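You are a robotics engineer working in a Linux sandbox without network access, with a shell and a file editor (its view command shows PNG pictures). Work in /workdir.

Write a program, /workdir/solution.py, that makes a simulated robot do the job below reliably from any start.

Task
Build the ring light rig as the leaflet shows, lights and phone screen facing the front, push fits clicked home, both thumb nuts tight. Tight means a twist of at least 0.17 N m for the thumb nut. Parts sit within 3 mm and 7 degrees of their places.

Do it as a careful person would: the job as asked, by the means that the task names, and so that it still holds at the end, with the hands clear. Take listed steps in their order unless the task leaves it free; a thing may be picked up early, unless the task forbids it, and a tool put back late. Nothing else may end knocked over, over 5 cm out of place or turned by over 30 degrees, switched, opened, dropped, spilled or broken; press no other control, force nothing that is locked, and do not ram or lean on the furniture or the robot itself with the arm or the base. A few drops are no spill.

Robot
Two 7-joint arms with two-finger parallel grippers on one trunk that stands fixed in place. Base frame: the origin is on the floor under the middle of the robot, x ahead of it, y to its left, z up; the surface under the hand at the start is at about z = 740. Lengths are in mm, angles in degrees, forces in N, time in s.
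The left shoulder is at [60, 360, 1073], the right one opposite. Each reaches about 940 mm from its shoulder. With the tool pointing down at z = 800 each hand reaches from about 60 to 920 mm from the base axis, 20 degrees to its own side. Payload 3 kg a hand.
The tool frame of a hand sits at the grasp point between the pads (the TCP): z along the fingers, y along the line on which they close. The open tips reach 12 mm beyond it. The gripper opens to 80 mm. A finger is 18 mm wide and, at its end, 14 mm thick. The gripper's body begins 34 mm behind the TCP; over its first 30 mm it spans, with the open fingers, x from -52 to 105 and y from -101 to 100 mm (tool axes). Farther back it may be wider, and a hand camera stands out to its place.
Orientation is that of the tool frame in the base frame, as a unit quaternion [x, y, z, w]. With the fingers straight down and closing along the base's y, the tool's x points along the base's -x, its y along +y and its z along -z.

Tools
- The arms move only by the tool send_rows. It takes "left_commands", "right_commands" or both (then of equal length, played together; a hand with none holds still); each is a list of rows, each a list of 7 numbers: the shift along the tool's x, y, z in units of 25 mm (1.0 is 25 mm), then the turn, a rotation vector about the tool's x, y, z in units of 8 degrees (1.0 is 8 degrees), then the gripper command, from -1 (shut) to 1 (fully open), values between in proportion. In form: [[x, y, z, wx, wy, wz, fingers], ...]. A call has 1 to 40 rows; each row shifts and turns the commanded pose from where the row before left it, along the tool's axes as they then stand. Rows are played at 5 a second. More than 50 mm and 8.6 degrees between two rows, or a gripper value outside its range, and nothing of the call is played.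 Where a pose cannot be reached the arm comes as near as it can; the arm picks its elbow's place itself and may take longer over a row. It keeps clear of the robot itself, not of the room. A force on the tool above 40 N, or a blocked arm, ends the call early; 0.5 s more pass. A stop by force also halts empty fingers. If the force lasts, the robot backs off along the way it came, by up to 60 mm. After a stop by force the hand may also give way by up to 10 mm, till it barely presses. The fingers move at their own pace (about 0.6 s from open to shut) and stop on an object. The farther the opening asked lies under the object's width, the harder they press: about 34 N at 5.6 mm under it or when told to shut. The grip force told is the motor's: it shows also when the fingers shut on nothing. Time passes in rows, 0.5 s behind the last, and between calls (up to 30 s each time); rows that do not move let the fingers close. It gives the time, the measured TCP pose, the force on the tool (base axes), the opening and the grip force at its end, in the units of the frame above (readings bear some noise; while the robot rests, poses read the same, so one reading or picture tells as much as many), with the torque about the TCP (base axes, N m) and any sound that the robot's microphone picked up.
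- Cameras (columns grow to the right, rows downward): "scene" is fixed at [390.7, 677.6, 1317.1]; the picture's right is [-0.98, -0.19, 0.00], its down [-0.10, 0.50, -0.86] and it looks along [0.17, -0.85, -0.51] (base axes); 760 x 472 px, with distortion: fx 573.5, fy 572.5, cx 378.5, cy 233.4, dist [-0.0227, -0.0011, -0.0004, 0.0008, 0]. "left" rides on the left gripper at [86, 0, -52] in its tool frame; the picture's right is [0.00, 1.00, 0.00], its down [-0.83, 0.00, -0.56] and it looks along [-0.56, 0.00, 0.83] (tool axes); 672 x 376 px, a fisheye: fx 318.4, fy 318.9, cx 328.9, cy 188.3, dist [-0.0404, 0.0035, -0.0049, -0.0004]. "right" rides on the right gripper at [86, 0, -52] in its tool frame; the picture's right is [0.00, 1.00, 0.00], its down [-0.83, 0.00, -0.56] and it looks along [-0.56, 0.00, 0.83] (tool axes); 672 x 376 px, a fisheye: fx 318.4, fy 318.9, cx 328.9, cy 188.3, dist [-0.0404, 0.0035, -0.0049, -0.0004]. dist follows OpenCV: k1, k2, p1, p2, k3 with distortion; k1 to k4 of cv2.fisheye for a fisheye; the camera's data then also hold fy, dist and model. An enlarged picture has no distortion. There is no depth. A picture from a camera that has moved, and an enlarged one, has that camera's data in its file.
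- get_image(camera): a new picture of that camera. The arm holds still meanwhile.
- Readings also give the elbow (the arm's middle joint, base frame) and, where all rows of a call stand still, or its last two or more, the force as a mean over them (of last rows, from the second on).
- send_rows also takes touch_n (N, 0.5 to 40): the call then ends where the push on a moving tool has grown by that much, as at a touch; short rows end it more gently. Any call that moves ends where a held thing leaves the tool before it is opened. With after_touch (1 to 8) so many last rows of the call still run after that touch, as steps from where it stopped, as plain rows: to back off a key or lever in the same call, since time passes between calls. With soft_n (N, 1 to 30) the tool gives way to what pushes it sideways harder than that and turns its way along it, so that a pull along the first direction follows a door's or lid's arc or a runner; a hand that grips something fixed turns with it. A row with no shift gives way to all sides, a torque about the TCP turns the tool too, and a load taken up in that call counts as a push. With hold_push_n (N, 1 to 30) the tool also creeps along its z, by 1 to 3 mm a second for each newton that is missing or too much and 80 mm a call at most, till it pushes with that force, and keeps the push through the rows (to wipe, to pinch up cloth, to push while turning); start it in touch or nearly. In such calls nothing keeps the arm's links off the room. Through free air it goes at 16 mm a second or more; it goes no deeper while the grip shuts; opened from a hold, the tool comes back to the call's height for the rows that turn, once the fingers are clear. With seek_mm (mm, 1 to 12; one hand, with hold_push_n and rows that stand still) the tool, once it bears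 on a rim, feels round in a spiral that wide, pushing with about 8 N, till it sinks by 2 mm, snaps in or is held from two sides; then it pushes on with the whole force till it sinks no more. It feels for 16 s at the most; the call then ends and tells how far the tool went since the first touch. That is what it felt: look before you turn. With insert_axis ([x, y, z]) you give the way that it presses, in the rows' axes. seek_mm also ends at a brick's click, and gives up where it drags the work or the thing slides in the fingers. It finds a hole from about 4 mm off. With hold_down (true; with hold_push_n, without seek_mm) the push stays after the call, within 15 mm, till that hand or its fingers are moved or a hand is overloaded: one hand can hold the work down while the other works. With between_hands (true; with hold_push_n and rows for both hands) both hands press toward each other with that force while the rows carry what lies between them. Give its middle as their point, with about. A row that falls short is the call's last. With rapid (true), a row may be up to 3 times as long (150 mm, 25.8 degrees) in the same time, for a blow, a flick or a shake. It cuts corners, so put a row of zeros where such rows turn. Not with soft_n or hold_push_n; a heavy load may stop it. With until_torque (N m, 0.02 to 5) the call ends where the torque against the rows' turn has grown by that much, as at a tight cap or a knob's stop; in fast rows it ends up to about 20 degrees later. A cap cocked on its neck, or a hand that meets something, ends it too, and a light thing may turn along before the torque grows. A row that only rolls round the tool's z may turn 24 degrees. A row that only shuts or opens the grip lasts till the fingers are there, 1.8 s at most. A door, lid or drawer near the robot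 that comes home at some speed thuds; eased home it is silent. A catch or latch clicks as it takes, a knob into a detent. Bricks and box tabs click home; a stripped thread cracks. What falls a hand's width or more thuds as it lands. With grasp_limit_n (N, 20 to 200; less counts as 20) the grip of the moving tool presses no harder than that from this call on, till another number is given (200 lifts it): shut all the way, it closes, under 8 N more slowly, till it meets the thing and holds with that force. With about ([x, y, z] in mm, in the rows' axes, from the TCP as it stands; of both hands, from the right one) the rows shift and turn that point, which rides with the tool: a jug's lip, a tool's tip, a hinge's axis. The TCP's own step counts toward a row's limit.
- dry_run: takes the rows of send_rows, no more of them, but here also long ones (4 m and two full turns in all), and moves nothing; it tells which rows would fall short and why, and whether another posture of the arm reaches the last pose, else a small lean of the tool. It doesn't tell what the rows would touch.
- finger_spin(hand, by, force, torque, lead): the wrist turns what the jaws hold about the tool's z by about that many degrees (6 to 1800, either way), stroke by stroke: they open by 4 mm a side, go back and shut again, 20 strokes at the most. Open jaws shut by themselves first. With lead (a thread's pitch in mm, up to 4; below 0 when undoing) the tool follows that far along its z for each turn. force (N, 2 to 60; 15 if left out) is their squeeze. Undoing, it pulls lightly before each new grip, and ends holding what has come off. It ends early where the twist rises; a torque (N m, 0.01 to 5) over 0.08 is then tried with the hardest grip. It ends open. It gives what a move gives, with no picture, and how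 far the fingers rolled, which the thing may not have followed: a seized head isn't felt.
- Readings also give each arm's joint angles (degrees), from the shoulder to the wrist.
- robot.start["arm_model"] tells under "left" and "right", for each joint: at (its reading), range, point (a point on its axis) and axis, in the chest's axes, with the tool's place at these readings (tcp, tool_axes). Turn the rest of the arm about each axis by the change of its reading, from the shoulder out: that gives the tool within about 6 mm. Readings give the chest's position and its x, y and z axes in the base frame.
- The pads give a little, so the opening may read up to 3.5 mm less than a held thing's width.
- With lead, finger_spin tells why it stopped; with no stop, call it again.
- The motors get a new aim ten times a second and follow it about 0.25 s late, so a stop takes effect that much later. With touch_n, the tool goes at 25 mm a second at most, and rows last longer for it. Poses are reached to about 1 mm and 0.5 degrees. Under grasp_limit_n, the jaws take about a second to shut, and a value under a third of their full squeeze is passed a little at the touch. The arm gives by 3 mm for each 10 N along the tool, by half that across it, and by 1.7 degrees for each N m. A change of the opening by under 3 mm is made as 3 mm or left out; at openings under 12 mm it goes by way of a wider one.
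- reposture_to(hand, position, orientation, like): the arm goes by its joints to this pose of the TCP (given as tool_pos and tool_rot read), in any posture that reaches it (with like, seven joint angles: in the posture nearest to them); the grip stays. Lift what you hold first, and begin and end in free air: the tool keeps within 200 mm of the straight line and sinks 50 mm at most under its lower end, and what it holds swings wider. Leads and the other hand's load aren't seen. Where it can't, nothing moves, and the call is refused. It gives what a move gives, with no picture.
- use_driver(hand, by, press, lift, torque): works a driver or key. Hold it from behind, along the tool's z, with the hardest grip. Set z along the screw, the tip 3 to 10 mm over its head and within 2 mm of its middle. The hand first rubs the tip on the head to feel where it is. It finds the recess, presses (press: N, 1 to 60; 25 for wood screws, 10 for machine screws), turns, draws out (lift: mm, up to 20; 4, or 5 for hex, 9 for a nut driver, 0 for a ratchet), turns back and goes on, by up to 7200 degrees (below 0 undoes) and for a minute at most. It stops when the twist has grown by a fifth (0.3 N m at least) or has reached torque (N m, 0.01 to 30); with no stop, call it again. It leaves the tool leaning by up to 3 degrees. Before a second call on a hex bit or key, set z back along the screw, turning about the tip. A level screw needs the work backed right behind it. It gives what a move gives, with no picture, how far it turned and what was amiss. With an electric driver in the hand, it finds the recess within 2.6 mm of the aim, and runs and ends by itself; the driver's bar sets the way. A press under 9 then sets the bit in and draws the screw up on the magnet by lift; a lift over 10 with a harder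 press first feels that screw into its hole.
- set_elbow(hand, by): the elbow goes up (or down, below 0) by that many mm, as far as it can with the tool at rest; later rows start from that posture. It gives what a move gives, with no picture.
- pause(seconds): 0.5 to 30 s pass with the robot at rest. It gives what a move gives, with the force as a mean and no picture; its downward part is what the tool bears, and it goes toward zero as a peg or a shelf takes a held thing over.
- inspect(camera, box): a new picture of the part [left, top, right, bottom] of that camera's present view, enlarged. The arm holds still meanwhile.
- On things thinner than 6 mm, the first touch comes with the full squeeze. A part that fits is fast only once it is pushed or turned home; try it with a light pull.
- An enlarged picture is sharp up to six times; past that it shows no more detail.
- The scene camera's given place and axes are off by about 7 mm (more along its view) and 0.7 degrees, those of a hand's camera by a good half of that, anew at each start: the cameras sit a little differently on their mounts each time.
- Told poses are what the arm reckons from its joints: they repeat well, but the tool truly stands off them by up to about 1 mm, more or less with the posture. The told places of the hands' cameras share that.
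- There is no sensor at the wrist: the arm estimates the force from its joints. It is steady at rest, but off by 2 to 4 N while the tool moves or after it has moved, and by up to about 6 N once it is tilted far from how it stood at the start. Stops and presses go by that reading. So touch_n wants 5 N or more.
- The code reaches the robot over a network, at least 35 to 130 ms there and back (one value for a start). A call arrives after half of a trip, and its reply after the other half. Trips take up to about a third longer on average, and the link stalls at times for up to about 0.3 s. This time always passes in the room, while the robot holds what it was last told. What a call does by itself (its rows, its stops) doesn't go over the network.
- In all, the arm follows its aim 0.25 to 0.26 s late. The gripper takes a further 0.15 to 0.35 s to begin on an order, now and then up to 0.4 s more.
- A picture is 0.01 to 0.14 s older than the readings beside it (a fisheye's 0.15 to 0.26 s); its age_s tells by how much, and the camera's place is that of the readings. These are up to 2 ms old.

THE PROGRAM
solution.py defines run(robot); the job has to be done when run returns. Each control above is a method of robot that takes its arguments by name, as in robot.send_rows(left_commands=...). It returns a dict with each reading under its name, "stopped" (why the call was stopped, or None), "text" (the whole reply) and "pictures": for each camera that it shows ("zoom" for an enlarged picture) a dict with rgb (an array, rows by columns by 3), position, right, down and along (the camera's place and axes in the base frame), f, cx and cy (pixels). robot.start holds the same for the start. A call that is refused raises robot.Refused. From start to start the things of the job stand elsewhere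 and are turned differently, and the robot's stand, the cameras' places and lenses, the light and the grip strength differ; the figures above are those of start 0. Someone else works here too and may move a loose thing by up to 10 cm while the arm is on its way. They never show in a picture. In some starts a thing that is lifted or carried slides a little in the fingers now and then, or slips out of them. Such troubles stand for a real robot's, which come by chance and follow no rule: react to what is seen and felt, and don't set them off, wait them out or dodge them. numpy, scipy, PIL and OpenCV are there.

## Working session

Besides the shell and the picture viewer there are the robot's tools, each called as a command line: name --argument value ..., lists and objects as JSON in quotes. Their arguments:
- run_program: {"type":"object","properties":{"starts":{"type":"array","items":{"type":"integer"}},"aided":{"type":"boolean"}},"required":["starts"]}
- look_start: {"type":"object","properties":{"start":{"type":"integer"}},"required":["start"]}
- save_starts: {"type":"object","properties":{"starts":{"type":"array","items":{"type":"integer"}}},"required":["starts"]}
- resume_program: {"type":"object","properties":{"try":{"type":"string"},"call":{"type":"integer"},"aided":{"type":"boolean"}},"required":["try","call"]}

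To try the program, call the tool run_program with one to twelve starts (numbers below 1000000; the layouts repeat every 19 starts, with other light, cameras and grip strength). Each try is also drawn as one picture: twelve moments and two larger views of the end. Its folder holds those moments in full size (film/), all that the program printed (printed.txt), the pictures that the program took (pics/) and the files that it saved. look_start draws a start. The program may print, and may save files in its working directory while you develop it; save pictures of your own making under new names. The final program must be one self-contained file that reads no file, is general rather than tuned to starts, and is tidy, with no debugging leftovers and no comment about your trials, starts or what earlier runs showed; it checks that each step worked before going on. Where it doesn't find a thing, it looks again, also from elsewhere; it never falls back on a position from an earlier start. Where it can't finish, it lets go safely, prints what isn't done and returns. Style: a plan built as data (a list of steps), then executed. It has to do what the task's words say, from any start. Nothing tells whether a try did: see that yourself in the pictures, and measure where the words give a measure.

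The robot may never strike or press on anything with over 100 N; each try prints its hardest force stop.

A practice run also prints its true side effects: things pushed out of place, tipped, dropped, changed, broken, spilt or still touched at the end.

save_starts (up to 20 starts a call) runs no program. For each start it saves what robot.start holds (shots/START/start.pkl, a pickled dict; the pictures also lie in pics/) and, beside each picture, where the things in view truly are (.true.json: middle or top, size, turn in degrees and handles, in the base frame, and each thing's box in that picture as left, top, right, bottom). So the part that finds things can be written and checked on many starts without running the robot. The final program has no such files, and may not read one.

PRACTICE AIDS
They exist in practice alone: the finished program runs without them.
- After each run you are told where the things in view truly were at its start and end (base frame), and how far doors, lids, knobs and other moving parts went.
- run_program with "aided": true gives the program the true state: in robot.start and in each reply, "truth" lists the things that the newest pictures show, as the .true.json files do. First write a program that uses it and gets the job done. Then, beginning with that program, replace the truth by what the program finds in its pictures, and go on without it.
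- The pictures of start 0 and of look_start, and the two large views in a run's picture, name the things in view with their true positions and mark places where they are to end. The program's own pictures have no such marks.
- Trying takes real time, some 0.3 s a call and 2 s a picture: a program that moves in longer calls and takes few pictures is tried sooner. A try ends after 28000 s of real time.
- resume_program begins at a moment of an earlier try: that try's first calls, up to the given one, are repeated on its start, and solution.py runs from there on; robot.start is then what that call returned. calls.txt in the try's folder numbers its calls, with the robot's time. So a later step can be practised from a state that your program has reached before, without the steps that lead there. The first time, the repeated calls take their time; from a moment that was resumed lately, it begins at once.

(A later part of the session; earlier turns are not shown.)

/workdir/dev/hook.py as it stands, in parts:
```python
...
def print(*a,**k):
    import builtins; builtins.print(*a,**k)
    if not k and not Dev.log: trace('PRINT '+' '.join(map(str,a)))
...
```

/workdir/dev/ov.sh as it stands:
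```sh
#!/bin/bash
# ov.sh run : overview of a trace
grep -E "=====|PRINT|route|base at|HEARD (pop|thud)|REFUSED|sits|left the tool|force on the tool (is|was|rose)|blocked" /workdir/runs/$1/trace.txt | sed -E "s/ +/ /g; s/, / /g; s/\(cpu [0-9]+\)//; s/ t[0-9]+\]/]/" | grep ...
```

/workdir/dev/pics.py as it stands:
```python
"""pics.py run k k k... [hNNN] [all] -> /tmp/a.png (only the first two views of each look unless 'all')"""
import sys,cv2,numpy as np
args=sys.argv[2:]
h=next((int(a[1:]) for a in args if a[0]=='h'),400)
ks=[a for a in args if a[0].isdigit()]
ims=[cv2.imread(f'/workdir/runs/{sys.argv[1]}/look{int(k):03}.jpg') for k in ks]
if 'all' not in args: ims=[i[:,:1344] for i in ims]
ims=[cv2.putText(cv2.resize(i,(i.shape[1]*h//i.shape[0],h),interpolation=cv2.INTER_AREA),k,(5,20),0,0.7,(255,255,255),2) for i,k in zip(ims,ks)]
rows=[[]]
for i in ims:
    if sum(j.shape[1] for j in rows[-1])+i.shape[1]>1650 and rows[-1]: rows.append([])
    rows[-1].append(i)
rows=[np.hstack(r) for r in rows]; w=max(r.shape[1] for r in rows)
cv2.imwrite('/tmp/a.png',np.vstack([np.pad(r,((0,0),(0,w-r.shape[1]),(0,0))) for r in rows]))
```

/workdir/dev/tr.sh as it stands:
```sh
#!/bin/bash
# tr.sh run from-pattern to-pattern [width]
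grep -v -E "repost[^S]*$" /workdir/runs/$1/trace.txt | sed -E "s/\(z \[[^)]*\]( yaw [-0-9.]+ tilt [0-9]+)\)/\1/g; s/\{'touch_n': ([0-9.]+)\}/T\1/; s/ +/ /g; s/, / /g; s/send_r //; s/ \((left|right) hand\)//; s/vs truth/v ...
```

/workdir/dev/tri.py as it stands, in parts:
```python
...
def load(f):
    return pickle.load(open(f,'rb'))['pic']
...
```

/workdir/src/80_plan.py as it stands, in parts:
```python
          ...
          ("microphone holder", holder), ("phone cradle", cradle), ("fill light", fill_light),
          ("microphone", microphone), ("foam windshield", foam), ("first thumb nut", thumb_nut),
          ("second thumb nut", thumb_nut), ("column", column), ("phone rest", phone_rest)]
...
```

View /tmp/a.png

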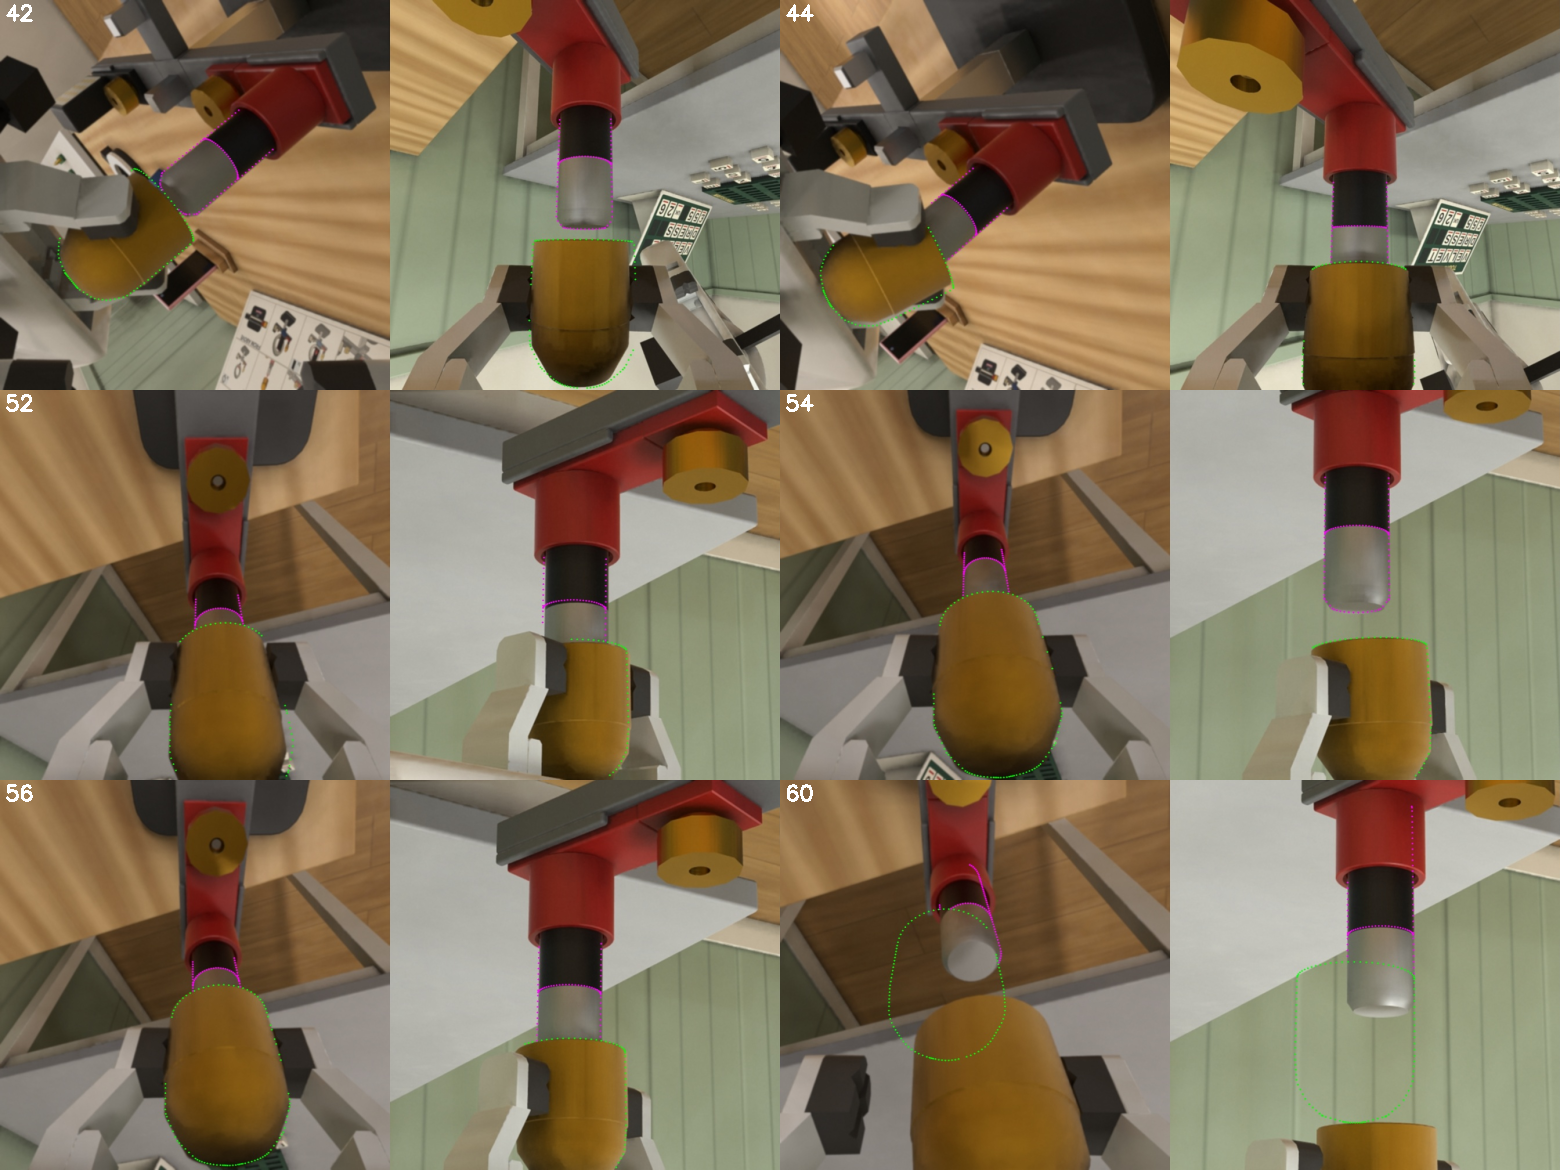

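```bash
cd /workdir && dev/ov.sh 024_start2 110;  grep "base at" runs/024_start2/trace.txt | sed -E 's/.*base at//' | tr '\n' ';'; echo; dev/tr.sh 024_start2 "step 9" "" 175 | sed -E 's/ M\[[^]]*\]//; s/foam windshield/foam/g; s/the held thing left the tool.*/LEFT/' | grep -E "#|PRINT|lowered|off|LEFT|HEARD" | cut -c1-170 | head -40
```

```text
[0] ===== step 0 table 
[32] ===== step 1 base 
[32] route right 0.0 grasp [ 0. 10. 34.] [ 0. 0. -1.] w16
[51] ===== step 2 column 
[51] route right 0.1 grasp [ 0. 0. 105.] [ 0. -0. -1.] w14
[86] column sits [-0.1 0.3 0.2 -0. -0.2 0.1]
[86] ===== step 3 cross bar 
[86] route left 0.9 grasp [-28. 0. 16.] [ 0. 0. -1.] w36
[162] cross bar sits [-0.3 0.2 -0.5 0.1 0.1 0.2]
[162] ===== step 4 microphone holder 
[162] route right 1.7 grasp [-52. 0. 27.] [-0.5 0. -0.9] w30
[196] microphone holder sits [ 1.4 -0.5 -0.6 0.8 0.3 -0.5]
[196] ===== step 5 fill light 
[196] route left 1.2 grasp [58. 0. 32.] [ 0. -0.3 -1. ] w46
[233] fill light sits [-0.5 0.7 -0.1 0.6 -0.1 -0.3]
[233] ===== step 6 first thumb nut 
[233] route left 1.0 grasp [ 0. 0. 21.] [ 0. -0. -1.] w25
[274] first thumb nut sits [-0.3 0.1 6.1 -0.7 -0. 0. ]
[345] first thumb nut sits [-0.3 0. 0.1 -0.7 -0. 0. ]
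[345] ===== step 7 second thumb nut 
[345] route left 1.0 grasp [ 0. 0. 21.] [ 0. -0. -1.] w25
[383] second thumb nut sits [ 0.3 -0.1 6.3 0.1 -0.5 -0. ]
[450] second thumb nut sits [ 0.3 -0. 0.2 0.4 -0.2 0. ]
[450] ===== step 8 microphone 
[450] route left 2.2 grasp [ 0. -5. 55.] [ 0. 0.9 -0.5] w22
[488] microphone sits [-0.1 0.1 0.6 -0. -0. -0. ]
[488] ===== step 9 foam windshield 
[488] route left 1.6 grasp [ 0. 0. 22.] [ 0. 0.9 -0.5] w38
[498] l send_r 1 -> [558.3 -114.0 758.4] F[-0.5 0.1 -0.4] M[-0.03 -0.15 0.0] w33.3/1 STOP row 1 (left hand): t
[524] PRINT foam windshield: the foam windshield cannot be made out in the fingers
[535] route left 1.4 grasp [ 0. 0. 22.] [ 0. 0.7 -0.7] w38
[554] PRINT foam windshield: the microphone cannot be made out
[563] PRINT foam windshield: the foam windshield cannot be made out in the fingers
[572] PRINT foam windshield: the foam windshield is no longer where it was
[589] route left 2.8 grasp [ 0. -6. 28.] [ 0. 0.7 -0.7] w38
[596] l send_r 1 -> [509.1 58.9 765.4] F[2.1 -2.0 -0.2] M[0.37 -0.01 0.36] w34.6/1 STOP row 1 (left hand): the
[653] PRINT foam windshield: the foam windshield cannot be made out in the fingers
[663] PRINT Not done: foam windshield ring light phone cradle phone
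 [ 673. -246.  179.]: 1037.5; [435. -90. -90.]: 2085.1; [ 660. -240. -120.]: 1038.9; [ 675. -240.  -60.]: 68.7; [ 465.  -60. -105.]: 1007.7; [ 645. -240.  -90.]: 63.6; [ 720. -255.  -90.]: 1012.3; [465. 225. -60.]: 54.9; [825.  75. -90.]: 1027.6; [435. 225. -90.]: 1212.7; [ 480.  240. -120.]: 52.6; [840. 120. -75.]: 1036.2; [495. 255. -90.]: 58.0; [ 855.   90. -120.]: 181.4;
[495] #39 locate: foam [ 557. -114.7 758.8] vs [-1. -0.7 0.8] yaw 12.0 tilt 88
[498] l 1 -> [558.3 -114.0 758.4] F[-0.5 0.1 -0.4] w33.3/1 STOP row 1: LEFT
[508] #40 fit [0.46 0.54] [0.45 0.68]: foam [551.1 340.9 992.1] vs [ 0.1 -1.1 0.1] yaw 30.0 tilt 2; microphone [551.1 341.7 903.7] vs [-0.9 -0.3 -0.3] yaw 1.0 tilt 
[508] #41 fit [0.46 0.54] [0.45 0.68]: foam [551.1 340.9 992.1] vs [ 0.1 -1.1 0.1] yaw 30.0 tilt 2; microphone [551.1 341.7 903.7] vs [-0.9 -0.3 -0.3] yaw 1.0 tilt 
[508] foam off [-1.2 1.7 55.9 2.4 0.3 -0. ]
[516] #42 fit [0.43 0.55] [0.43 0.67]: foam [550.6 342.1 968.5] vs [-0.4 -1.9 0.5] yaw 30.0 tilt 0; microphone [551. 341.8 903.8] vs [-1. -0.2 -0.2] yaw 1.0 tilt 0
[516] #43 fit [0.43 0.55] [0.43 0.67]: foam [550.6 342.1 968.5] vs [-0.4 -1.9 0.5] yaw 30.0 tilt 0; microphone [551.1 341.8 903.8] vs [-0.9 -0.2 -0.2] yaw 1.0 tilt 
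[516] foam off [ 0.4 0.6 32.2 0.7 0.3 0. ]
[524] #44 fit [0.3 0.55] [0.29 0.77]: foam [551. 341.9 951.3] vs [-1. -1.1 0.3] yaw 29.0 tilt 8; microphone [552.3 344.4 897.3] vs [-0.7 0.4 0.3] yaw 1.0 tilt 3
[524] #45 fit [0.27 0.55] [0.28 0.76]: foam [549.7 341.7 950.6] vs [-2.3 -1.3 -0.4] yaw 29.0 tilt 8; microphone [552.6 344.7 897.1] vs [-0.4 0.7 0.1] yaw 1.0 tilt 3
[524] PRINT foam: the foam cannot be made out in the fingers
[534] #46 locate: foam NONE
[535] #47 search: foam [468.9 -14.7 758.8] vs [-1.1 -0.7 0.8] yaw -1.0 tilt 90
[539] #48 locate: foam [469. -15.1 758.8] vs [-1. -1.1 0.8] yaw -1.0 tilt 90
[552] #49 fit [0.2 0.08] [0.24 0.11]: foam [550.7 344.1 985.6] vs [ 41.7 279.1 227.6] yaw 6.0 tilt 90; microphone [551.9 339.1 899.6] vs [ 50.9 190.1 -6.4] yaw -40.
[552] #50 fit [0.33 0.09] [0.29 0.11]: foam [575.2 355.9 987.5] vs [ 66.2 290.9 229.5] yaw 6.0 tilt 90; microphone [551.8 339.7 899.6] vs [ 50.8 190.7 -6.4] yaw -40
[554] PRINT foam: the microphone cannot be made out
[563] #51 fit [0.16 0.53] [0.21 0.69]: foam [504.3 148.4 986.4] vs [ -4.7 83.4 228.4] yaw 6.0 tilt 90; microphone [501. 149.3 906. ] vs [-0. 0.3 -0. ] yaw -40.0 til
[563] #52 fit [0.2 0.53] [0.22 0.67]: foam [527.5 156.4 987.2] vs [ 18.5 91.4 229.2] yaw 6.0 tilt 90; microphone [500.9 149.1 905.9] vs [-0.1 0.1 -0.1] yaw -40.0 ti
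[563] PRINT foam: the foam cannot be made out in the fingers
[571] #53 locate: foam NONE
[572] #54 search: foam NONE
[572] PRINT foam: the foam is no longer where it was
[589] #55 survey table [ 345. -900.] mounts [array([ 0.4 -0.3 -8.4 -0.7 0.4 -0. ]) array([ 3.2 3.6 2.5 -0.1 0.4 -0.2])]
[593] #56 locate: foam [508.2 64.2 758.8] vs [-0.8 -0.8 0.8] yaw 6.0 tilt 90
[596] l 1 -> [509.1 58.9 765.4] F[2.1 -2.0 -0.2] w34.6/1 STOP row 1: LEFT
[605] #57 fit [0.6 0.52] [0.59 0.68]: foam [501.1 148.7 991.5] vs [ 0.1 -0.3 0.5] yaw 11.0 tilt 0; microphone [500.8 149.5 906. ] vs [-0.2 0.5 0. ] yaw -40.0 tilt 2
[605] foam off [-1.8 -1.6 53. 1.2 0.5 -0. ]
[611] #58 fit [0.57 0.5 ] [0.6 0.63]: foam [499.1 149.9 970.4] vs [ 0.1 -0.1 0.4] yaw 11.0 tilt 1; microphone [500.5 149.3 905.9] vs [-0.5 0.3 -0.1] yaw -40.0 tilt 
[611] foam off [ 0. -0.4 32. 0.3 1.2 0. ]
[619] #59 fit [0.4 0.42] [0.43 0.64]: foam [500.1 150.5 949. ] vs [-0.9 0.5 0. ] yaw 10.0 tilt 14; microphone [503.3 152.4 896.2] vs [-0.7 0.4 0.2] yaw -39.0 tilt 3
[619] #60 fit [0.4 0.42] [0.43 0.64]: foam [500.2 150.5 949. ] vs [-0.8 0.5 0. ] yaw 10.0 tilt 14; microphone [503.3 152.4 896.2] vs [-0.7 0.4 0.2] yaw -39.0 tilt 3
[619] lowered [ -1.7 0.4 20.8 -15.6 1. -0. ]
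[625] #61 fit [0.45 0.51] [0.53 0.63]: foam [496.5 150.3 971.6] vs [-0.5 1.3 -0.4] yaw 11.0 tilt 8; microphone [499.9 151.6 905.7] vs [-0.1 -0.4 -0.3] yaw -39.0 til
[625] foam off [ 0.4 0.4 33.5 -4.3 -2.9 -0. ]
[631] #62 fit [0.55 0.51] [0.53 0.68]: foam [498.1 152.1 970.3] vs [-0.9 1.1 0.3] yaw 13.0 tilt 3; microphone [500. 152. 905.7] vs [-0. -0. -0.3] yaw -39.0 tilt 2
[631] foam off [ 0.3 0.2 32.1 0.1 -0.6 -0. ]
[641] #63 fit [0.32 0.45] [0.33 0.68]: foam [501.2 151.4 950.4] vs [-0.8 1.4 -0.6] yaw 13.0 tilt 10; microphone [503.8 151.9 897.2] vs [-0.2 -0.1 0.2] yaw -39.0 til
[641] #64 fit [0.35 0.45] [0.38 0.67]: foam [494.1 147.4 952.2] vs [-7.9 -2.6 1.2] yaw 13.0 tilt 10; microphone [504.1 152.5 897.1] vs [0.1 0.5 0.1] yaw -39.0 tilt 
[641] lowered [-1.8 20.3 22.8 16.2 -1. 0. ]
```

View /workdir/runs/024_start2/film.png

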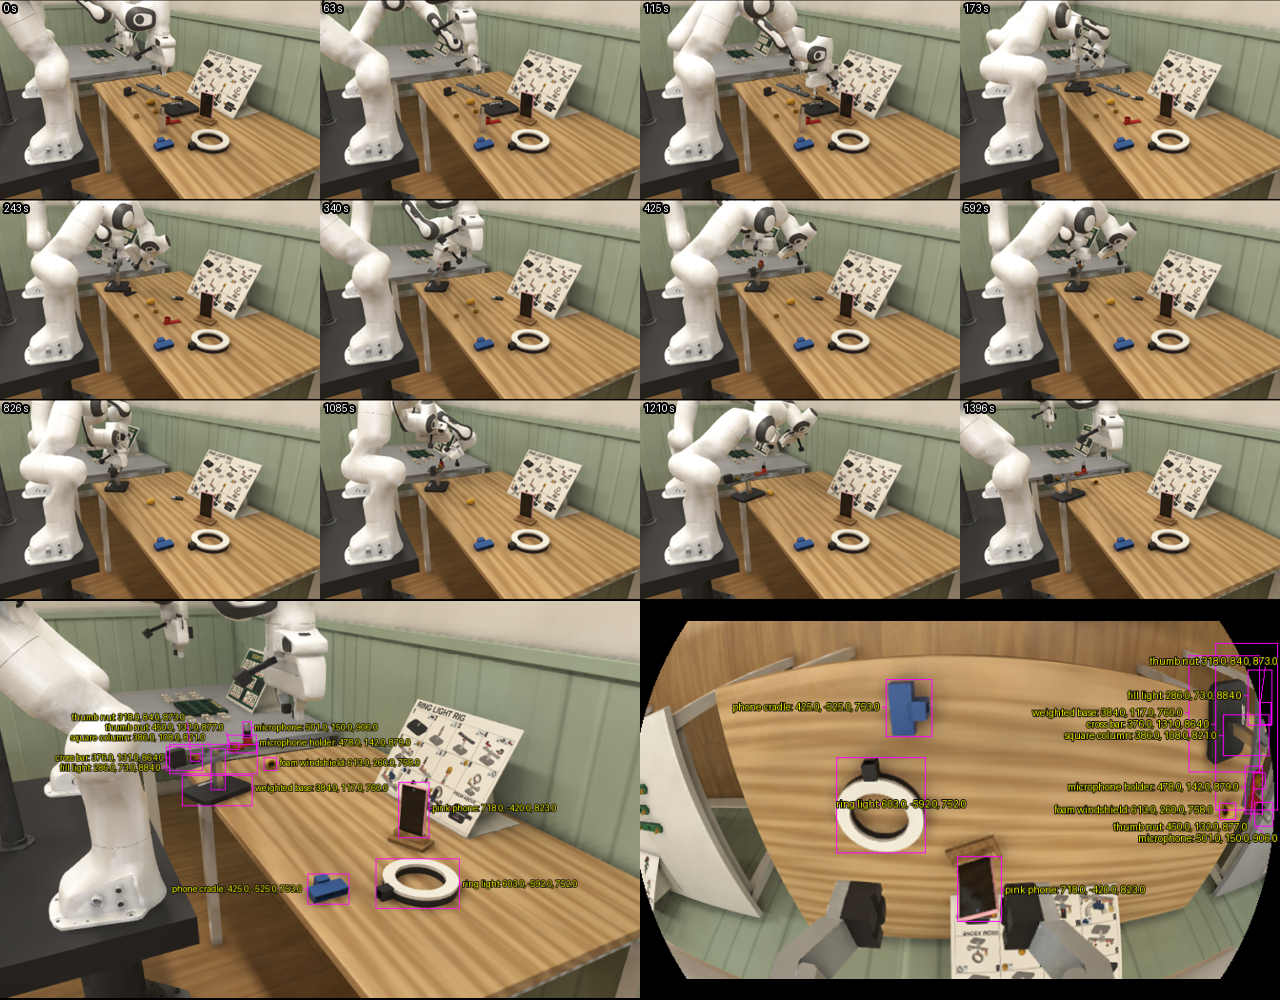

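```bash
cd /workdir && dev/ov.sh 024_start3 120 | sed -n '1,200p' | grep -v route; dev/tr.sh 024_start3 "step 6" "first thumb nut sits" 175 | sed -E 's/ M\[[^]]*\]//; s/first thumb nut/nut/g; s/the held thing left the tool.*/LEFT/' | cut -c1-170 | head -50
```

```text
[0] ===== step 0 table 
[31] ===== step 1 base 
[46] ===== step 2 column 
[82] column sits [-0.2 -0. 0.6 -0.1 -0.3 0.2]
[82] ===== step 3 cross bar 
[117] cross bar sits [ 0.7 0. -0.5 -0. -0.2 0.2]
[117] ===== step 4 microphone holder 
[151] microphone holder sits [-0.2 0.8 -0.4 0.1 0.1 0.6]
[151] ===== step 5 fill light 
[182] fill light sits [-0.4 0. -0.2 -0. 0.1 0.6]
[182] ===== step 6 first thumb nut 
[191] r repost -> [629.7 -263.8 853.3] F[0.4 -1.4 0.8] M[0.12 -0.01 -0.2] w0.0/23 dq17 STOP stopped (right hand): the he
[191] PRINT first thumb nut: the first thumb nut slipped out of the fingers
[246] first thumb nut sits [-1.1 0.3 -3.9 0.3 -0. 0. ]
[339] first thumb nut sits [-1.1 0.1 -3.7 0.4 0.2 -0. ]
[339] PRINT first thumb nut: the first thumb nut is not tight yet
[345] first thumb nut sits [-1.1 0.1 -3.7 0.4 0.2 -0. ]
[399] r finger {'by': 80 'lead': 1.0 'torque': 0.25} -> [738.1 -127.9 888.0] F[0.4 -1.1 -0.6] M[-0.03 0.01 -0.22] w39.5/
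[440] first thumb nut sits [-0.8 0.6 -4.1 0.1 0.2 0. ]
[440] PRINT first thumb nut: the first thumb nut is not tight yet
[447] first thumb nut sits [-0.6 0.7 -4. 0.3 0.1 0. ]
[542] first thumb nut sits [-0.8 0.4 -3.9 0.6 0.2 -0. ]
[542] PRINT first thumb nut: the first thumb nut is not tight yet
[548] first thumb nut sits [-0.8 0.4 -3.9 0.4 0.2 -0. ]
[643] first thumb nut sits [-1.4 0.1 7.8 -2.5 1.2 -0. ]
[643] PRINT first thumb nut: the first thumb nut is not tight yet
[643] ===== step 7 second thumb nut 
[687] second thumb nut sits [ 0. 0. 6.3 -0. -0.1 -0. ]
[758] second thumb nut sits [ 0. -0.1 0.2 -0.2 -0. -0. ]
[758] ===== step 8 microphone 
[794] microphone sits [-0.4 -0.4 16.1 0.5 -0.3 0. ]
[810] microphone sits [-0. 0.1 2.3 -0.1 -0.7 0. ]
[810] PRINT microphone: the microphone has not clicked home
[814] microphone sits [-0.1 0.4 0.8 0.6 -0.1 0. ]
[814] ===== step 9 foam windshield 
[821] l send_r 1 -> [705.1 228.9 759.2] F[-3.5 1.8 -3.7] M[0.01 -0.2 0.59] w34.7/0 STOP row 1 (left hand): the held thin
[851] PRINT foam windshield: the foam windshield cannot be made out in the fingers
[867] l send_r 1 -> [632.3 254.4 758.8] F[-2.7 0.4 -4.4] M[0.02 -0.04 0.4] w26.0/4 STOP row 1 (left hand): the held thin
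[869] PRINT the fingers shut to 26 mm and did not find the foam windshield
[898] l send_r 16 {'touch_n': 8.0} -> [706.5 -75.4 933.1] F[-1.6 1.6 -0.7] M[-0.06 -0.26 0.29] w34.7/1 STOP row 16 (left
[911] foam windshield sits [-0.1 0.6 0.5 0.7 -0.2 0. ]
[923] foam windshield sits [-0.8 -0.1 -4.5 -0.1 -2.5 -0. ]
[923] ===== step 10 ring light 
[958] ring light sits [-0.8 0.6 -0.2 -0.3 -0.7 -0.8]
[958] ===== step 11 phone cradle 
[992] phone cradle sits [-0.5 0.1 1.3 0.4 -0. 0.8]
[1000] phone cradle sits [-0.3 -0.3 1.4 0.4 -0. 0.4]
[1015] phone cradle sits [-0.1 -0.2 0.1 0.4 0.1 0.4]
[1015] ===== step 12 phone 
[1047] phone sits [-0.5 -0.6 0.4 0.2 -0.3 -0. ]
[1050] PRINT Not done: first thumb nut
[182] ===== step 6 nut (cpu 160)
[182] route right 1.0 grasp [ 0. 0. 21.] [ 0. -0. -1.] w25
[185] r 1 -> [541.1 -261.2 831.1] F[0.5 -1.1 0.6] w40.9/0
[187] #21 locate: nut [ 540.7 -260.7 748. ] vs [0.7 0.3 0. ] yaw -155.0 tilt 0
[188] r 4 T8.0 -> [540.7 -260.7 760.6] F[0.4 0.0 1.9] w40.9/0
[189] r 1 -> [540.6 -260.7 760.6] F[0.3 0.1 1.9] w25.8/39
[190] r 5 -> [540.2 -260.7 801.0] F[-0.9 -0.9 -1.7] w25.8/40
[191] r repost -> [629.7 -263.8 853.3] F[0.4 -1.4 0.8] w0.0/23 dq17 STOP stopped: LEFT
[191] PRINT nut: the nut slipped out of the fingers
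[208] #22 survey table [ 450. -900.] mounts [array([ 4.4 -0.9 1.8 0.5 -0.4 -0.2]) array([ 0.  -2.4 2.8 -0.1 0.  -0.1])]
[208] base [ 0.1 -0.5 0. ] ; leaflet [ 2.6 -2.5 -0.5] ; ring ligh [ 1.9 -0.9 0. ] ; cross bar [ 0.1 0.3 -0.5] ; phone [ 1.9 -0.5 0. ] ; microphon [-1. 0.8 -6. ] ; phone c
[208] route right 1.0 grasp [ 0. 0. 21.] [ 0. -0. -1.] w25
[210] r 1 -> [573.8 -260.2 830.9] F[0.1 -0.3 0.6] w41.4/0
[212] #23 locate: nut [ 572.4 -259.6 748. ] vs [-0.6 -0.6 0. ] yaw -49.0 tilt 180
[213] r 4 T8.0 -> [572.3 -259.5 760.5] F[0.1 -0.5 1.8] w41.4/0
[214] r 1 -> [572.2 -259.6 760.6] F[0.2 -0.6 1.9] w25.2/40
[215] r 5 -> [572.1 -259.6 800.7] F[-0.6 -1.0 -0.6] w25.2/40
[224] #24 fit [0.55 0.46] [0.54 0.57]: nut [ 738.2 -129.4 915.4] vs [ 0.2 0.6 -3.6] yaw 12.0 tilt 180; cross bar [ 753.1 -203.1 866.2] vs [ 0.1 -0.1 0.2] yaw -59.0
[224] nut off [ 1.1 -3. 34.9 2.6 1.3 -0. ]
[225] r 3 T8.0 -> [739.4 -133.8 915.5] F[-0.4 -0.2 -0.3] w25.2/40
[227] r 1 T8.0 -> [739.5 -133.8 915.6] F[-0.4 -0.1 -0.2] w25.2/40
[232] #25 fit [0.55 0.48] [0.55 0.6 ]: nut [ 739.1 -132. 899.5] vs [ 0.1 0. -3.5] yaw 13.0 tilt 177; cross bar [ 753. -203.3 866.3] vs [ 0. -0.3 0.3] yaw -59.0 til
[232] nut off [-0.1 -0.3 18.9 0. 0.2 0. ]
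[233] r 1 T8.0 -> [738.9 -134.7 912.4] F[0.0 0.2 -0.5] w25.2/40
[235] r 1 T8.0 -> [739.4 -133.7 912.3] F[-0.4 -0.3 -1.5] w25.2/40
[237] r 21 T8.0 -> [739.0 -131.7 893.0] F[-0.8 0.7 1.1] w24.1/40 STOP row 17: touch
[237] lowered [-0. -1.4 -3.8 -0.2 -0.2 0. ]
[237] pushed [-0. -1.4 -3.8 -0.2 -0.2 0. ]
[238] r 1 -> [739.2 -132.9 892.1] F[-0.1 -1.4 -1.5] w37.0/0
[239] r 5 -> [740.3 -135.7 951.5] F[0.8 0.5 -1.3] w37.0/0
[241] r 1 -> [738.4 -130.5 947.9] F[0.6 -0.6 0.1] w41.2/0
[246] #26 fit [0.54 0.55] [0.57 0.61]: nut [ 738.1 -129. 872.1] vs [ 0.1 -0. -3.9] yaw 0.0 tilt 180; cross bar [ 752.9 -202.7 865.6] vs [ 0.9 -0.7 -0.4] yaw -60.0 
```

```bash
cd /workdir && grep -n -E "HEARD|STOP" runs/024_start3/trace.txt | grep -v -E "touch$|HEARD snap" | sed -E 's/ M\[[^]]*\]//; s/ +/ /g' | cut -c1-260; echo; dev/tr.sh 024_start3 "^.63[0-9]" "^.690" 175 | sed -E 's/ M\[[^]]*\]//; s/(first|second) thumb nut/nut/g' | cut -c1-150 | head -16; python3 - <<'EOF'
import pickle
for k in range(26,45):
    try: d=pickle.load(open(f'/workdir/runs/024_start3/look{k:03}.pkl','rb'))
    except Exception as e: continue
    print(k,d['state']['calls'],[t['centre'] for t in d['truth'] if t['name']=='fill light'],end='; ')
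EOF
```

```text
164:[191 t335] r repost -> [629.7, -263.8, 853.3] F[0.4, -1.4, 0.8] w0.0/23 dq17 STOP stopped (right hand): the held thing left the tool
343:[399 t1034] r finger {'by': 80, 'lead': 1.0, 'torque': 0.25} -> [738.1, -127.9, 888.0] F[0.4, -1.1, -0.6] w39.5/0 HEARD thud
664:[751 t2368] r finger {'by': 80, 'lead': 1.0, 'torque': 0.25} -> [808.9, -250.9, 888.8] F[0.6, -0.5, -0.5] w38.6/0 STOP the twist at the wrist rose to the torque asked for
694:[787 t2435] r send_r 39 {'touch_n': 31} -> [702.6, -81.4, 892.5] F[-0.8, -2.0, 11.6] w21.3/40 STOP row 16 (right hand): the force on the tool passed its limit at 41 N (the readings are from after the stop)
724:[821 t2514] l send_r 1 -> [705.1, 228.9, 759.2] F[-3.5, 1.8, -3.7] w34.7/0 STOP row 1 (left hand): the held thing left the tool
757:[867 t2593] l send_r 1 -> [632.3, 254.4, 758.8] F[-2.7, 0.4, -4.4] w26.0/4 STOP row 1 (left hand): the held thing left the tool
780:[898 t2634] l send_r 16 {'touch_n': 8.0} -> [706.5, -75.4, 933.1] F[-1.6, 1.6, -0.7] w34.7/1 STOP row 16 (left hand): the held thing left the tool

[630] r finger {'by': 80 'lead': 1.0 'torque': 0.25} -> [737.8 -127.2 883.5] F[1.5 -2.0 -0.9] w39.5/0
[631] r 4 -> [737.6 -127.4 883.5] F[1.6 -1.2 0.5] w39.5/0
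[632] r finger {'by': 80 'lead': 1.0 'torque': 0.25} -> [738.1 -127.2 883.3] F[0.3 -1.0 0.6] w40.3/0
[633] r 4 -> [738.1 -127.5 883.9] F[0.4 -0.4 -1.3] w40.3/0
[634] r finger {'by': 80 'lead': 1.0 'torque': 0.25} -> [738.0 -127.9 884.1] F[0.8 -1.1 -0.3] w38.4/0
[635] r 4 -> [738.3 -127.0 884.0] F[1.9 0.0 -0.4] w41.4/0
[636] r finger {'by': 80 'lead': 1.0 'torque': 0.25} -> [738.3 -127.7 883.5] F[1.4 -1.4 0.2] w38.4/0
[637] r 1 -> [738.3 -127.7 883.6] F[1.4 -1.4 0.2] w41.4/0
[638] r 10 -> [738.9 -129.5 948.3] F[1.7 -0.8 -1.3] w41.4/0
[643] #36 fit [0.32 0.47] [0.32 0.64]: nut [ 737.6 -127. 879.4] vs [-0.4 1. 7.4] yaw 124.0 tilt 176; cross bar [ 752.8 -201.9 866.1] vs [-0.2 -0.9 0.1
[643] #37 fit [0.32 0.47] [0.32 0.64]: nut [ 737.6 -127.1 879.4] vs [-0.4 0.9 7.4] yaw 124.0 tilt 176; cross bar [ 752.8 -201.9 866.1] vs [-0.2 -0.9 0
[643] nut sits [-1.4 0.1 7.8 -2.5 1.2 -0. ]
[643] PRINT nut: the nut is not tight yet
[643] ===== step 7 nut (cpu 218)
[643] route right 2.2 grasp [ 0. -5. 20.] [ 0. 0.5 -0.9] w25
[646] r 1 -> [614.4 -99.0 820.5] F[2.6 -0.5 0.7] w41.4/0
26 246 [[825.0, -279.0, 888.0]]; 27 339 [[825.0, -279.0, 888.0]]; 28 345 [[825.0, -279.0, 888.0]]; 29 440 [[1004.0, 161.0, 754.0]]; 30 447 [[1004.0, 161.0, 754.0]]; 31 447 [[1004.0, 161.0, 754.0]]; 32 542 [[1004.0, 161.0, 754.0]]; 33 542 [[1004.0, 161.0, 754.0]]; 34 548 [[1004.0, 161.0, 754.0]]; 35 548 [[1004.0, 161.0, 754.0]]; 36 643 [[1004.0, 161.0, 754.0]]; 37 643 [[1004.0, 161.0, 754.0]]; 38 648 [[1004.0, 161.0, 754.0]]; 39 659 [[1004.0, 161.0, 754.0]]; 40 667 [[1004.0, 161.0, 754.0]]; 41 673 [[1004.0, 161.0, 754.0]]; 42 687 [[1004.0, 161.0, 754.0]]; 43 758 [[1004.0, 161.0, 754.0]]; 44 763 [[1004.0, 161.0, 754.0]]; 
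```

```bash
cd /workdir && dev/tr.sh 024_start3 "step 8" "step 10" 175 | sed -E 's/ M\[[^]]*\]//; s/foam windshield/foam/g; s/microphone/mic/g; s/the held thing left the tool.*/LEFT/; s/; mic .*//' | grep -v -E "T8.0 .*[0-9]$" | cut -c1-150 | head -90
```

```text
[758] ===== step 8 mic (cpu 232)
[758] route right 2.6 grasp [ 0. -6. 58.] [ 0. 0.7 -0.7] w22
[761] r 1 -> [458.1 49.7 806.5] F[1.8 -1.8 1.4] w37.5/0
[763] #44 locate: mic [502.3 -7.8 750.8] vs [ 0.3 0.2 -0.2] yaw -51.0 tilt 90
[765] r 1 -> [488.4 9.7 757.1] F[0.4 -2.5 3.1] w21.0/41
[766] r 5 -> [487.9 9.6 797.9] F[2.3 -3.0 0.3] w21.0/40
[775] #45 fit [0.72 0.4 ] [0.75 0.46]: mic [709.8 -81.1 960.6] vs [-0.2 -0.1 0.6] yaw -149.0 tilt 0
[775] mic off [-1.8 0.2 57.7 -0.6 0.1 0. ]
[781] #46 fit [0.72 0.42] [0.72 0.41]: mic [710.3 -82.1 934.7] vs [ 0.3 -0.1 0.7] yaw -150.0 tilt 1
[781] mic off [-0.6 0.5 31.4 0.5 0.3 0. ]
[784] r 30 T8.0 -> [703.7 -84.1 936.1] F[0.3 1.3 3.6] w21.0/40 STOP row 17: touch
[784] lowered [-2.6 0.5 11. 0. 0.3 0. ]
[785] r 25 T16 -> [703.2 -84.4 916.3] F[-0.7 4.4 10.8] w21.0/40
[785] lowered [-1.5 0.2 -8.7 0.4 -0.8 0. ]
[786] r 32 T23 -> [701.1 -81.0 891.9] F[-9.8 7.0 24.0] w22.1/40
[786] lowered [ -5.2 0.7 -33. 0.9 -1.2 0. ]
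[787] r 39 T31 -> [702.6 -81.4 892.5] F[-0.8 -2.0 11.6] w21.3/40 STOP row 16: the force on the tool passed its limit at 41 N (the readings are from af
[787] pushed [ -2.5 3. -32.2 2.2 -2.9 0. ]
[788] r 1 -> [701.7 -82.8 895.4] F[4.0 -1.5 1.2] w32.8/0
[789] r 5 -> [663.9 -102.1 925.3] F[4.5 -1.4 0.2] w32.8/0
[794] #47 fit [0.43 0.36] [0.43 0.44]: mic [708.6 -77.6 910.3] vs [-0.4 1.4 14.3] yaw -152.0 tilt 5
[794] #48 fit [0.43 0.36] [0.44 0.45]: mic [708.6 -77.6 910.3] vs [-0.4 1.4 14.3] yaw -152.0 tilt 5
[794] mic sits [-0.4 -0.4 16.1 0.5 -0.3 0. ]
[798] l 1 -> [711.0 -79.0 1006.6] F[-3.1 1.1 -2.6] w0.0/31
[802] l 24 T16 -> [712.0 -76.1 930.6] F[-1.7 5.8 11.7] w0.0/31
[803] l 32 T23 -> [712.4 -76.5 932.4] F[-1.6 1.5 7.7] w0.0/32 HEARD snap STOP row 18: touch
[804] l 10 -> [709.8 -79.3 999.9] F[-1.0 0.6 -3.0] w0.0/31
[805] l 1 -> [710.1 -79.2 999.6] F[0.6 1.0 -2.8] w59.4/0
[810] #49 fit [0.39 0.38] [0.51 0.41]: mic [709. -77.8 896.7] vs [1. 1.2 1.7] yaw -154.0 tilt 5
[810] mic sits [-0. 0.1 2.3 -0.1 -0.7 0. ]
[810] PRINT mic: the mic has not clicked home
[814] #50 fit [0.39 0.38] [0.59 0.4 ]: mic [709. -78. 895.5] vs [1. 1. 0.5] yaw -154.0 tilt 5
[814] mic sits [-0.1 0.4 0.8 0.6 -0.1 0. ]
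[814] ===== step 9 foam (cpu 269)
[814] route left 1.4 grasp [ 0. 0. 22.] [ 0. 0.7 -0.7] w38
[816] l 1 -> [740.2 259.2 808.4] F[-4.0 0.1 -2.8] w53.5/0
[818] #51 locate: foam [706. 228.7 758.8] vs [0. 1.7 0.8] yaw -140.0 tilt 88
[820] l 1 -> [705.1 228.9 759.3] F[-3.5 1.8 -3.5] w37.5/0
[821] l 1 -> [705.1 228.9 759.2] F[-3.5 1.8 -3.7] w34.7/0 STOP row 1: LEFT
[822] l 5 -> [704.5 228.7 799.3] F[-3.1 0.8 -3.4] w34.7/1
[831] #52 fit [0.6 0.38] [0.6 0.64]: foam [711.2 -81.5 991.4] vs [ 0.2 -0.5 0.4] yaw 151.0 tilt 2
[831] foam off [ 4.7 10.3 62.7 -1.2 1.4 0. ]
[837] #53 fit [0.61 0.37] [0.69 0.66]: foam [705.8 -71.6 959.9] vs [-0.2 1.4 0.9] yaw 150.0 tilt 4
[837] foam off [-2.6 -1.4 32.2 -0.4 0.2 -0. ]
[843] #54 fit [0.68 0.4 ] [0.67 0.71]: foam [705.7 -73.9 956.1] vs [-0.3 2.1 0.1] yaw 151.0 tilt 5
[843] foam off [-0.1 -0.2 28.3 -0.1 -0. 0. ]
[851] #55 fit [0.27 0.32] [0.3 0.84]: foam [704.9 -74.5 927.9] vs [ -2.1 2.5 -19.1] yaw 150.0 tilt 4
[851] #56 fit [0.27 0.32] [0.3 0.84]: foam [704.9 -74.5 927.9] vs [ -2.1 2.5 -19.1] yaw 150.0 tilt 4
[851] PRINT foam: the foam cannot be made out in the fingers
[855] l 14 T8.0 -> [623.3 253.0 755.0] F[-1.7 -1.0 -2.2] w34.7/0 STOP row 12: touch
[856] l 1 -> [623.3 253.0 755.0] F[-2.3 -1.0 -2.8] w52.6/0
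[857] l 5 -> [666.4 252.3 795.4] F[-3.5 -1.1 -4.8] w52.6/0
[859] #57 locate: foam [633. 253.9 758.8] vs [0. 0.9 0.8] yaw 179.0 tilt 88
[860] #58 search: foam [633. 253.8 758.8] vs [-0. 0.8 0.8] yaw 179.0 tilt 88
[860] route left 1.4 grasp [ 0. 0. 22.] [ 0. 0.7 -0.7] w38
[862] l 1 -> [681.3 252.6 808.1] F[-3.4 -1.2 -4.0] w52.6/0
[864] #59 locate: foam [633.3 253.8 758.8] vs [0.3 0.8 0.8] yaw 179.0 tilt 88
[866] l 1 -> [632.3 254.4 758.8] F[-2.6 0.2 -4.3] w37.8/0
[867] l 1 -> [632.3 254.4 758.8] F[-2.7 0.4 -4.4] w26.0/4 STOP row 1: LEFT
[868] l 1 -> [632.3 254.4 758.7] F[-2.7 0.3 -4.4] w53.8/0
[869] l 3 -> [681.8 252.5 808.4] F[-3.4 -0.4 -4.4] w53.8/0
[869] PRINT the fingers shut to 26 mm and did not find the foam
[871] #60 locate: foam [632.9 255.3 758.8] vs [0.9 1.3 0.8] yaw -180.0 tilt 88
[871] route left 1.8 grasp [ 0. 0. 22.] [ 0. -0.9 -0.5] w38
[873] l 1 -> [667.0 255.1 819.2] F[-1.1 -0.2 -3.7] w53.8/0
[875] #61 locate: foam [632.6 255.4 758.8] vs [0.6 1.4 0.8] yaw -180.0 tilt 88
[877] l 1 -> [632.0 255.2 759.2] F[-1.2 -0.4 -2.7] w37.8/0
[878] l 1 -> [632.0 255.3 759.2] F[-1.2 -0.4 -2.7] w34.7/1
[879] l 4 -> [631.4 255.2 798.8] F[-5.1 0.0 -4.5] w34.7/0
[887] #62 fit [0.43 0.39] [0.47 0.64]: foam [709.5 -80.1 991.6] vs [ 0.5 -0.1 0.6] yaw 91.0 tilt 2
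[887] foam off [ 3.1 -7.1 63.3 0.9 2.3 0. ]
[895] #63 fit [0.48 0.4 ] [0.48 0.66]: foam [706.5 -75.1 960.3] vs [ 1.5 -0.1 1.3] yaw 91.0 tilt 4
[895] foam off [-0.2 -0.2 32.2 0.3 0.2 -0. ]
[898] l 16 T8.0 -> [706.5 -75.4 933.1] F[-1.6 1.6 -0.7] w34.7/1 STOP row 16: LEFT
[904] #64 fit [0.58 0.38] [0.62 0.7 ]: foam [705.8 -76.4 940.5] vs [ 0.8 -0.4 0.5] yaw 90.0 tilt 4
[904] lowered [-0.7 0.4 13. 0.2 -1. -0. ]
[905] l 1 -> [705.5 -76.2 932.1] F[-1.0 2.4 -1.8] w50.7/0
[906] l 5 -> [704.0 -23.5 960.4] F[-3.1 0.4 -5.8] w50.7/0
[911] #65 fit [0.63 0.38] [0.64 0.74]: foam [707. -77. 929.] vs [ 0. -0. 0.] yaw 91.0 tilt 4
[911] foam sits [-0.1 0.6 0.5 0.7 -0.2 0. ]
[913] r 1 -> [710.0 -81.2 1010.9] F[1.2 -2.0 0.4] w0.0/31
[916] r 21 T8.0 -> [709.1 -80.3 956.9] F[-0.3 0.3 2.9] w0.0/32 HEARD snap STOP row 21: touch
[917] r 7 -> [709.9 -83.4 1010.1] F[1.3 -1.0 -1.2] w0.0/31
[918] r 1 -> [709.8 -83.4 1009.9] F[1.2 -1.0 -1.3] w59.6/0
[923] #66 fit [0.41 0.3 ] [0.67 0.43]: foam [707.1 -77.1 924.4] vs [ 0.1 -0.1 -0.6] yaw 90.0 tilt 5
[923] foam sits [-0.8 -0.1 -4.5 -0.1 -2.5 -0. ]
```

```bash
cd /workdir && dev/tr.sh 024_start3 "^.39[3-9]" "^.404" 175 | sed -E "s/\{[^}]*\}//" | cut -c1-130; grep "base at" runs/024_start5/trace.txt | sed -E 's/.*base at//' | tr '\n' ';'; for s in 0 2 3 5; do cp runs/024_start$s/state1.pkl states/$s.pkl; done; ls runs/024_start3/film; python3 dev/pics.py 024_start3 23 24 28 29 h390
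```

```text
[393] r finger  -> [738.2 -128.2 887.9] F[1.0 -1.1 0.9] M[0.13 0.21 -0.05] w39.5/0
[394] r 4 -> [738.1 -128.4 887.4] F[0.8 -0.8 -1.9] M[-0.02 0.11 -0.07] w39.5/0
[395] r finger  -> [738.5 -128.5 887.8] F[-0.3 -2.1 0.2] M[0.3 -0.12 -0.07] w40.3/0
[396] r 4 -> [738.1 -128.4 887.6] F[0.0 -1.3 -0.3] M[0.09 -0.1 -0.02] w40.3/0
[397] r finger  -> [738.1 -128.4 887.9] F[0.4 -0.7 -0.3] M[0.13 0.16 -0.05] w39.5/0
[398] r 4 -> [738.1 -128.2 887.6] F[-1.0 -0.6 -1.1] M[0.02 -0.24 -0.03] w39.5/0
[399] r finger  -> [738.1 -127.9 888.0] F[0.4 -1.1 -0.6] M[-0.03 0.01 -0.22] w39.5/0 HEARD thud
[400] r 4 -> [738.2 -128.6 887.9] F[0.6 -0.6 -0.7] M[-0.06 0.11 -0.12] w39.5/0
[401] r finger  -> [737.7 -128.9 887.5] F[0.8 -2.5 -0.1] M[0.21 -0.02 0.01] w38.4/0
[402] r 4 -> [738.1 -128.2 887.3] F[-0.8 -0.6 0.1] M[-0.02 0.03 -0.01] w41.4/0
[403] r finger  -> [737.8 -127.7 886.4] F[1.1 -0.5 0.8] M[0.18 0.25 0.14] w38.1/0
 [ 627. -161.  -96.]: 2043.0; [ 600. -140. -120.]: 2050.2; [ 645. -140.  -75.]: 2057.2; [ 675. -140. -120.]: 2028.6; [ 690. -140.  -90.]: 2029.2; [ 600. -170.  -60.]: 1058.7; [ 690. -155.  -60.]: 1083.8; [ 570. -170. -105.]: 1070.6; [ 690. -185. -105.]: 2024.6; [ 720. -185.  -75.]: 1066.6; [ 705.  -95. -105.]: 1038.2; [ 720. -110.  -75.]: 1047.5; [ 510. -440.  -90.]: 1061.1; [555. 265. -90.]: 2031.7;00_0s.png
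01_75s.png
02_171s.png
03_272s.png
04_423s.png
05_669s.png
06_923s.png
07_1224s.png
08_1525s.png
09_1890s.png
10_2334s.png
11_2873s.png
```

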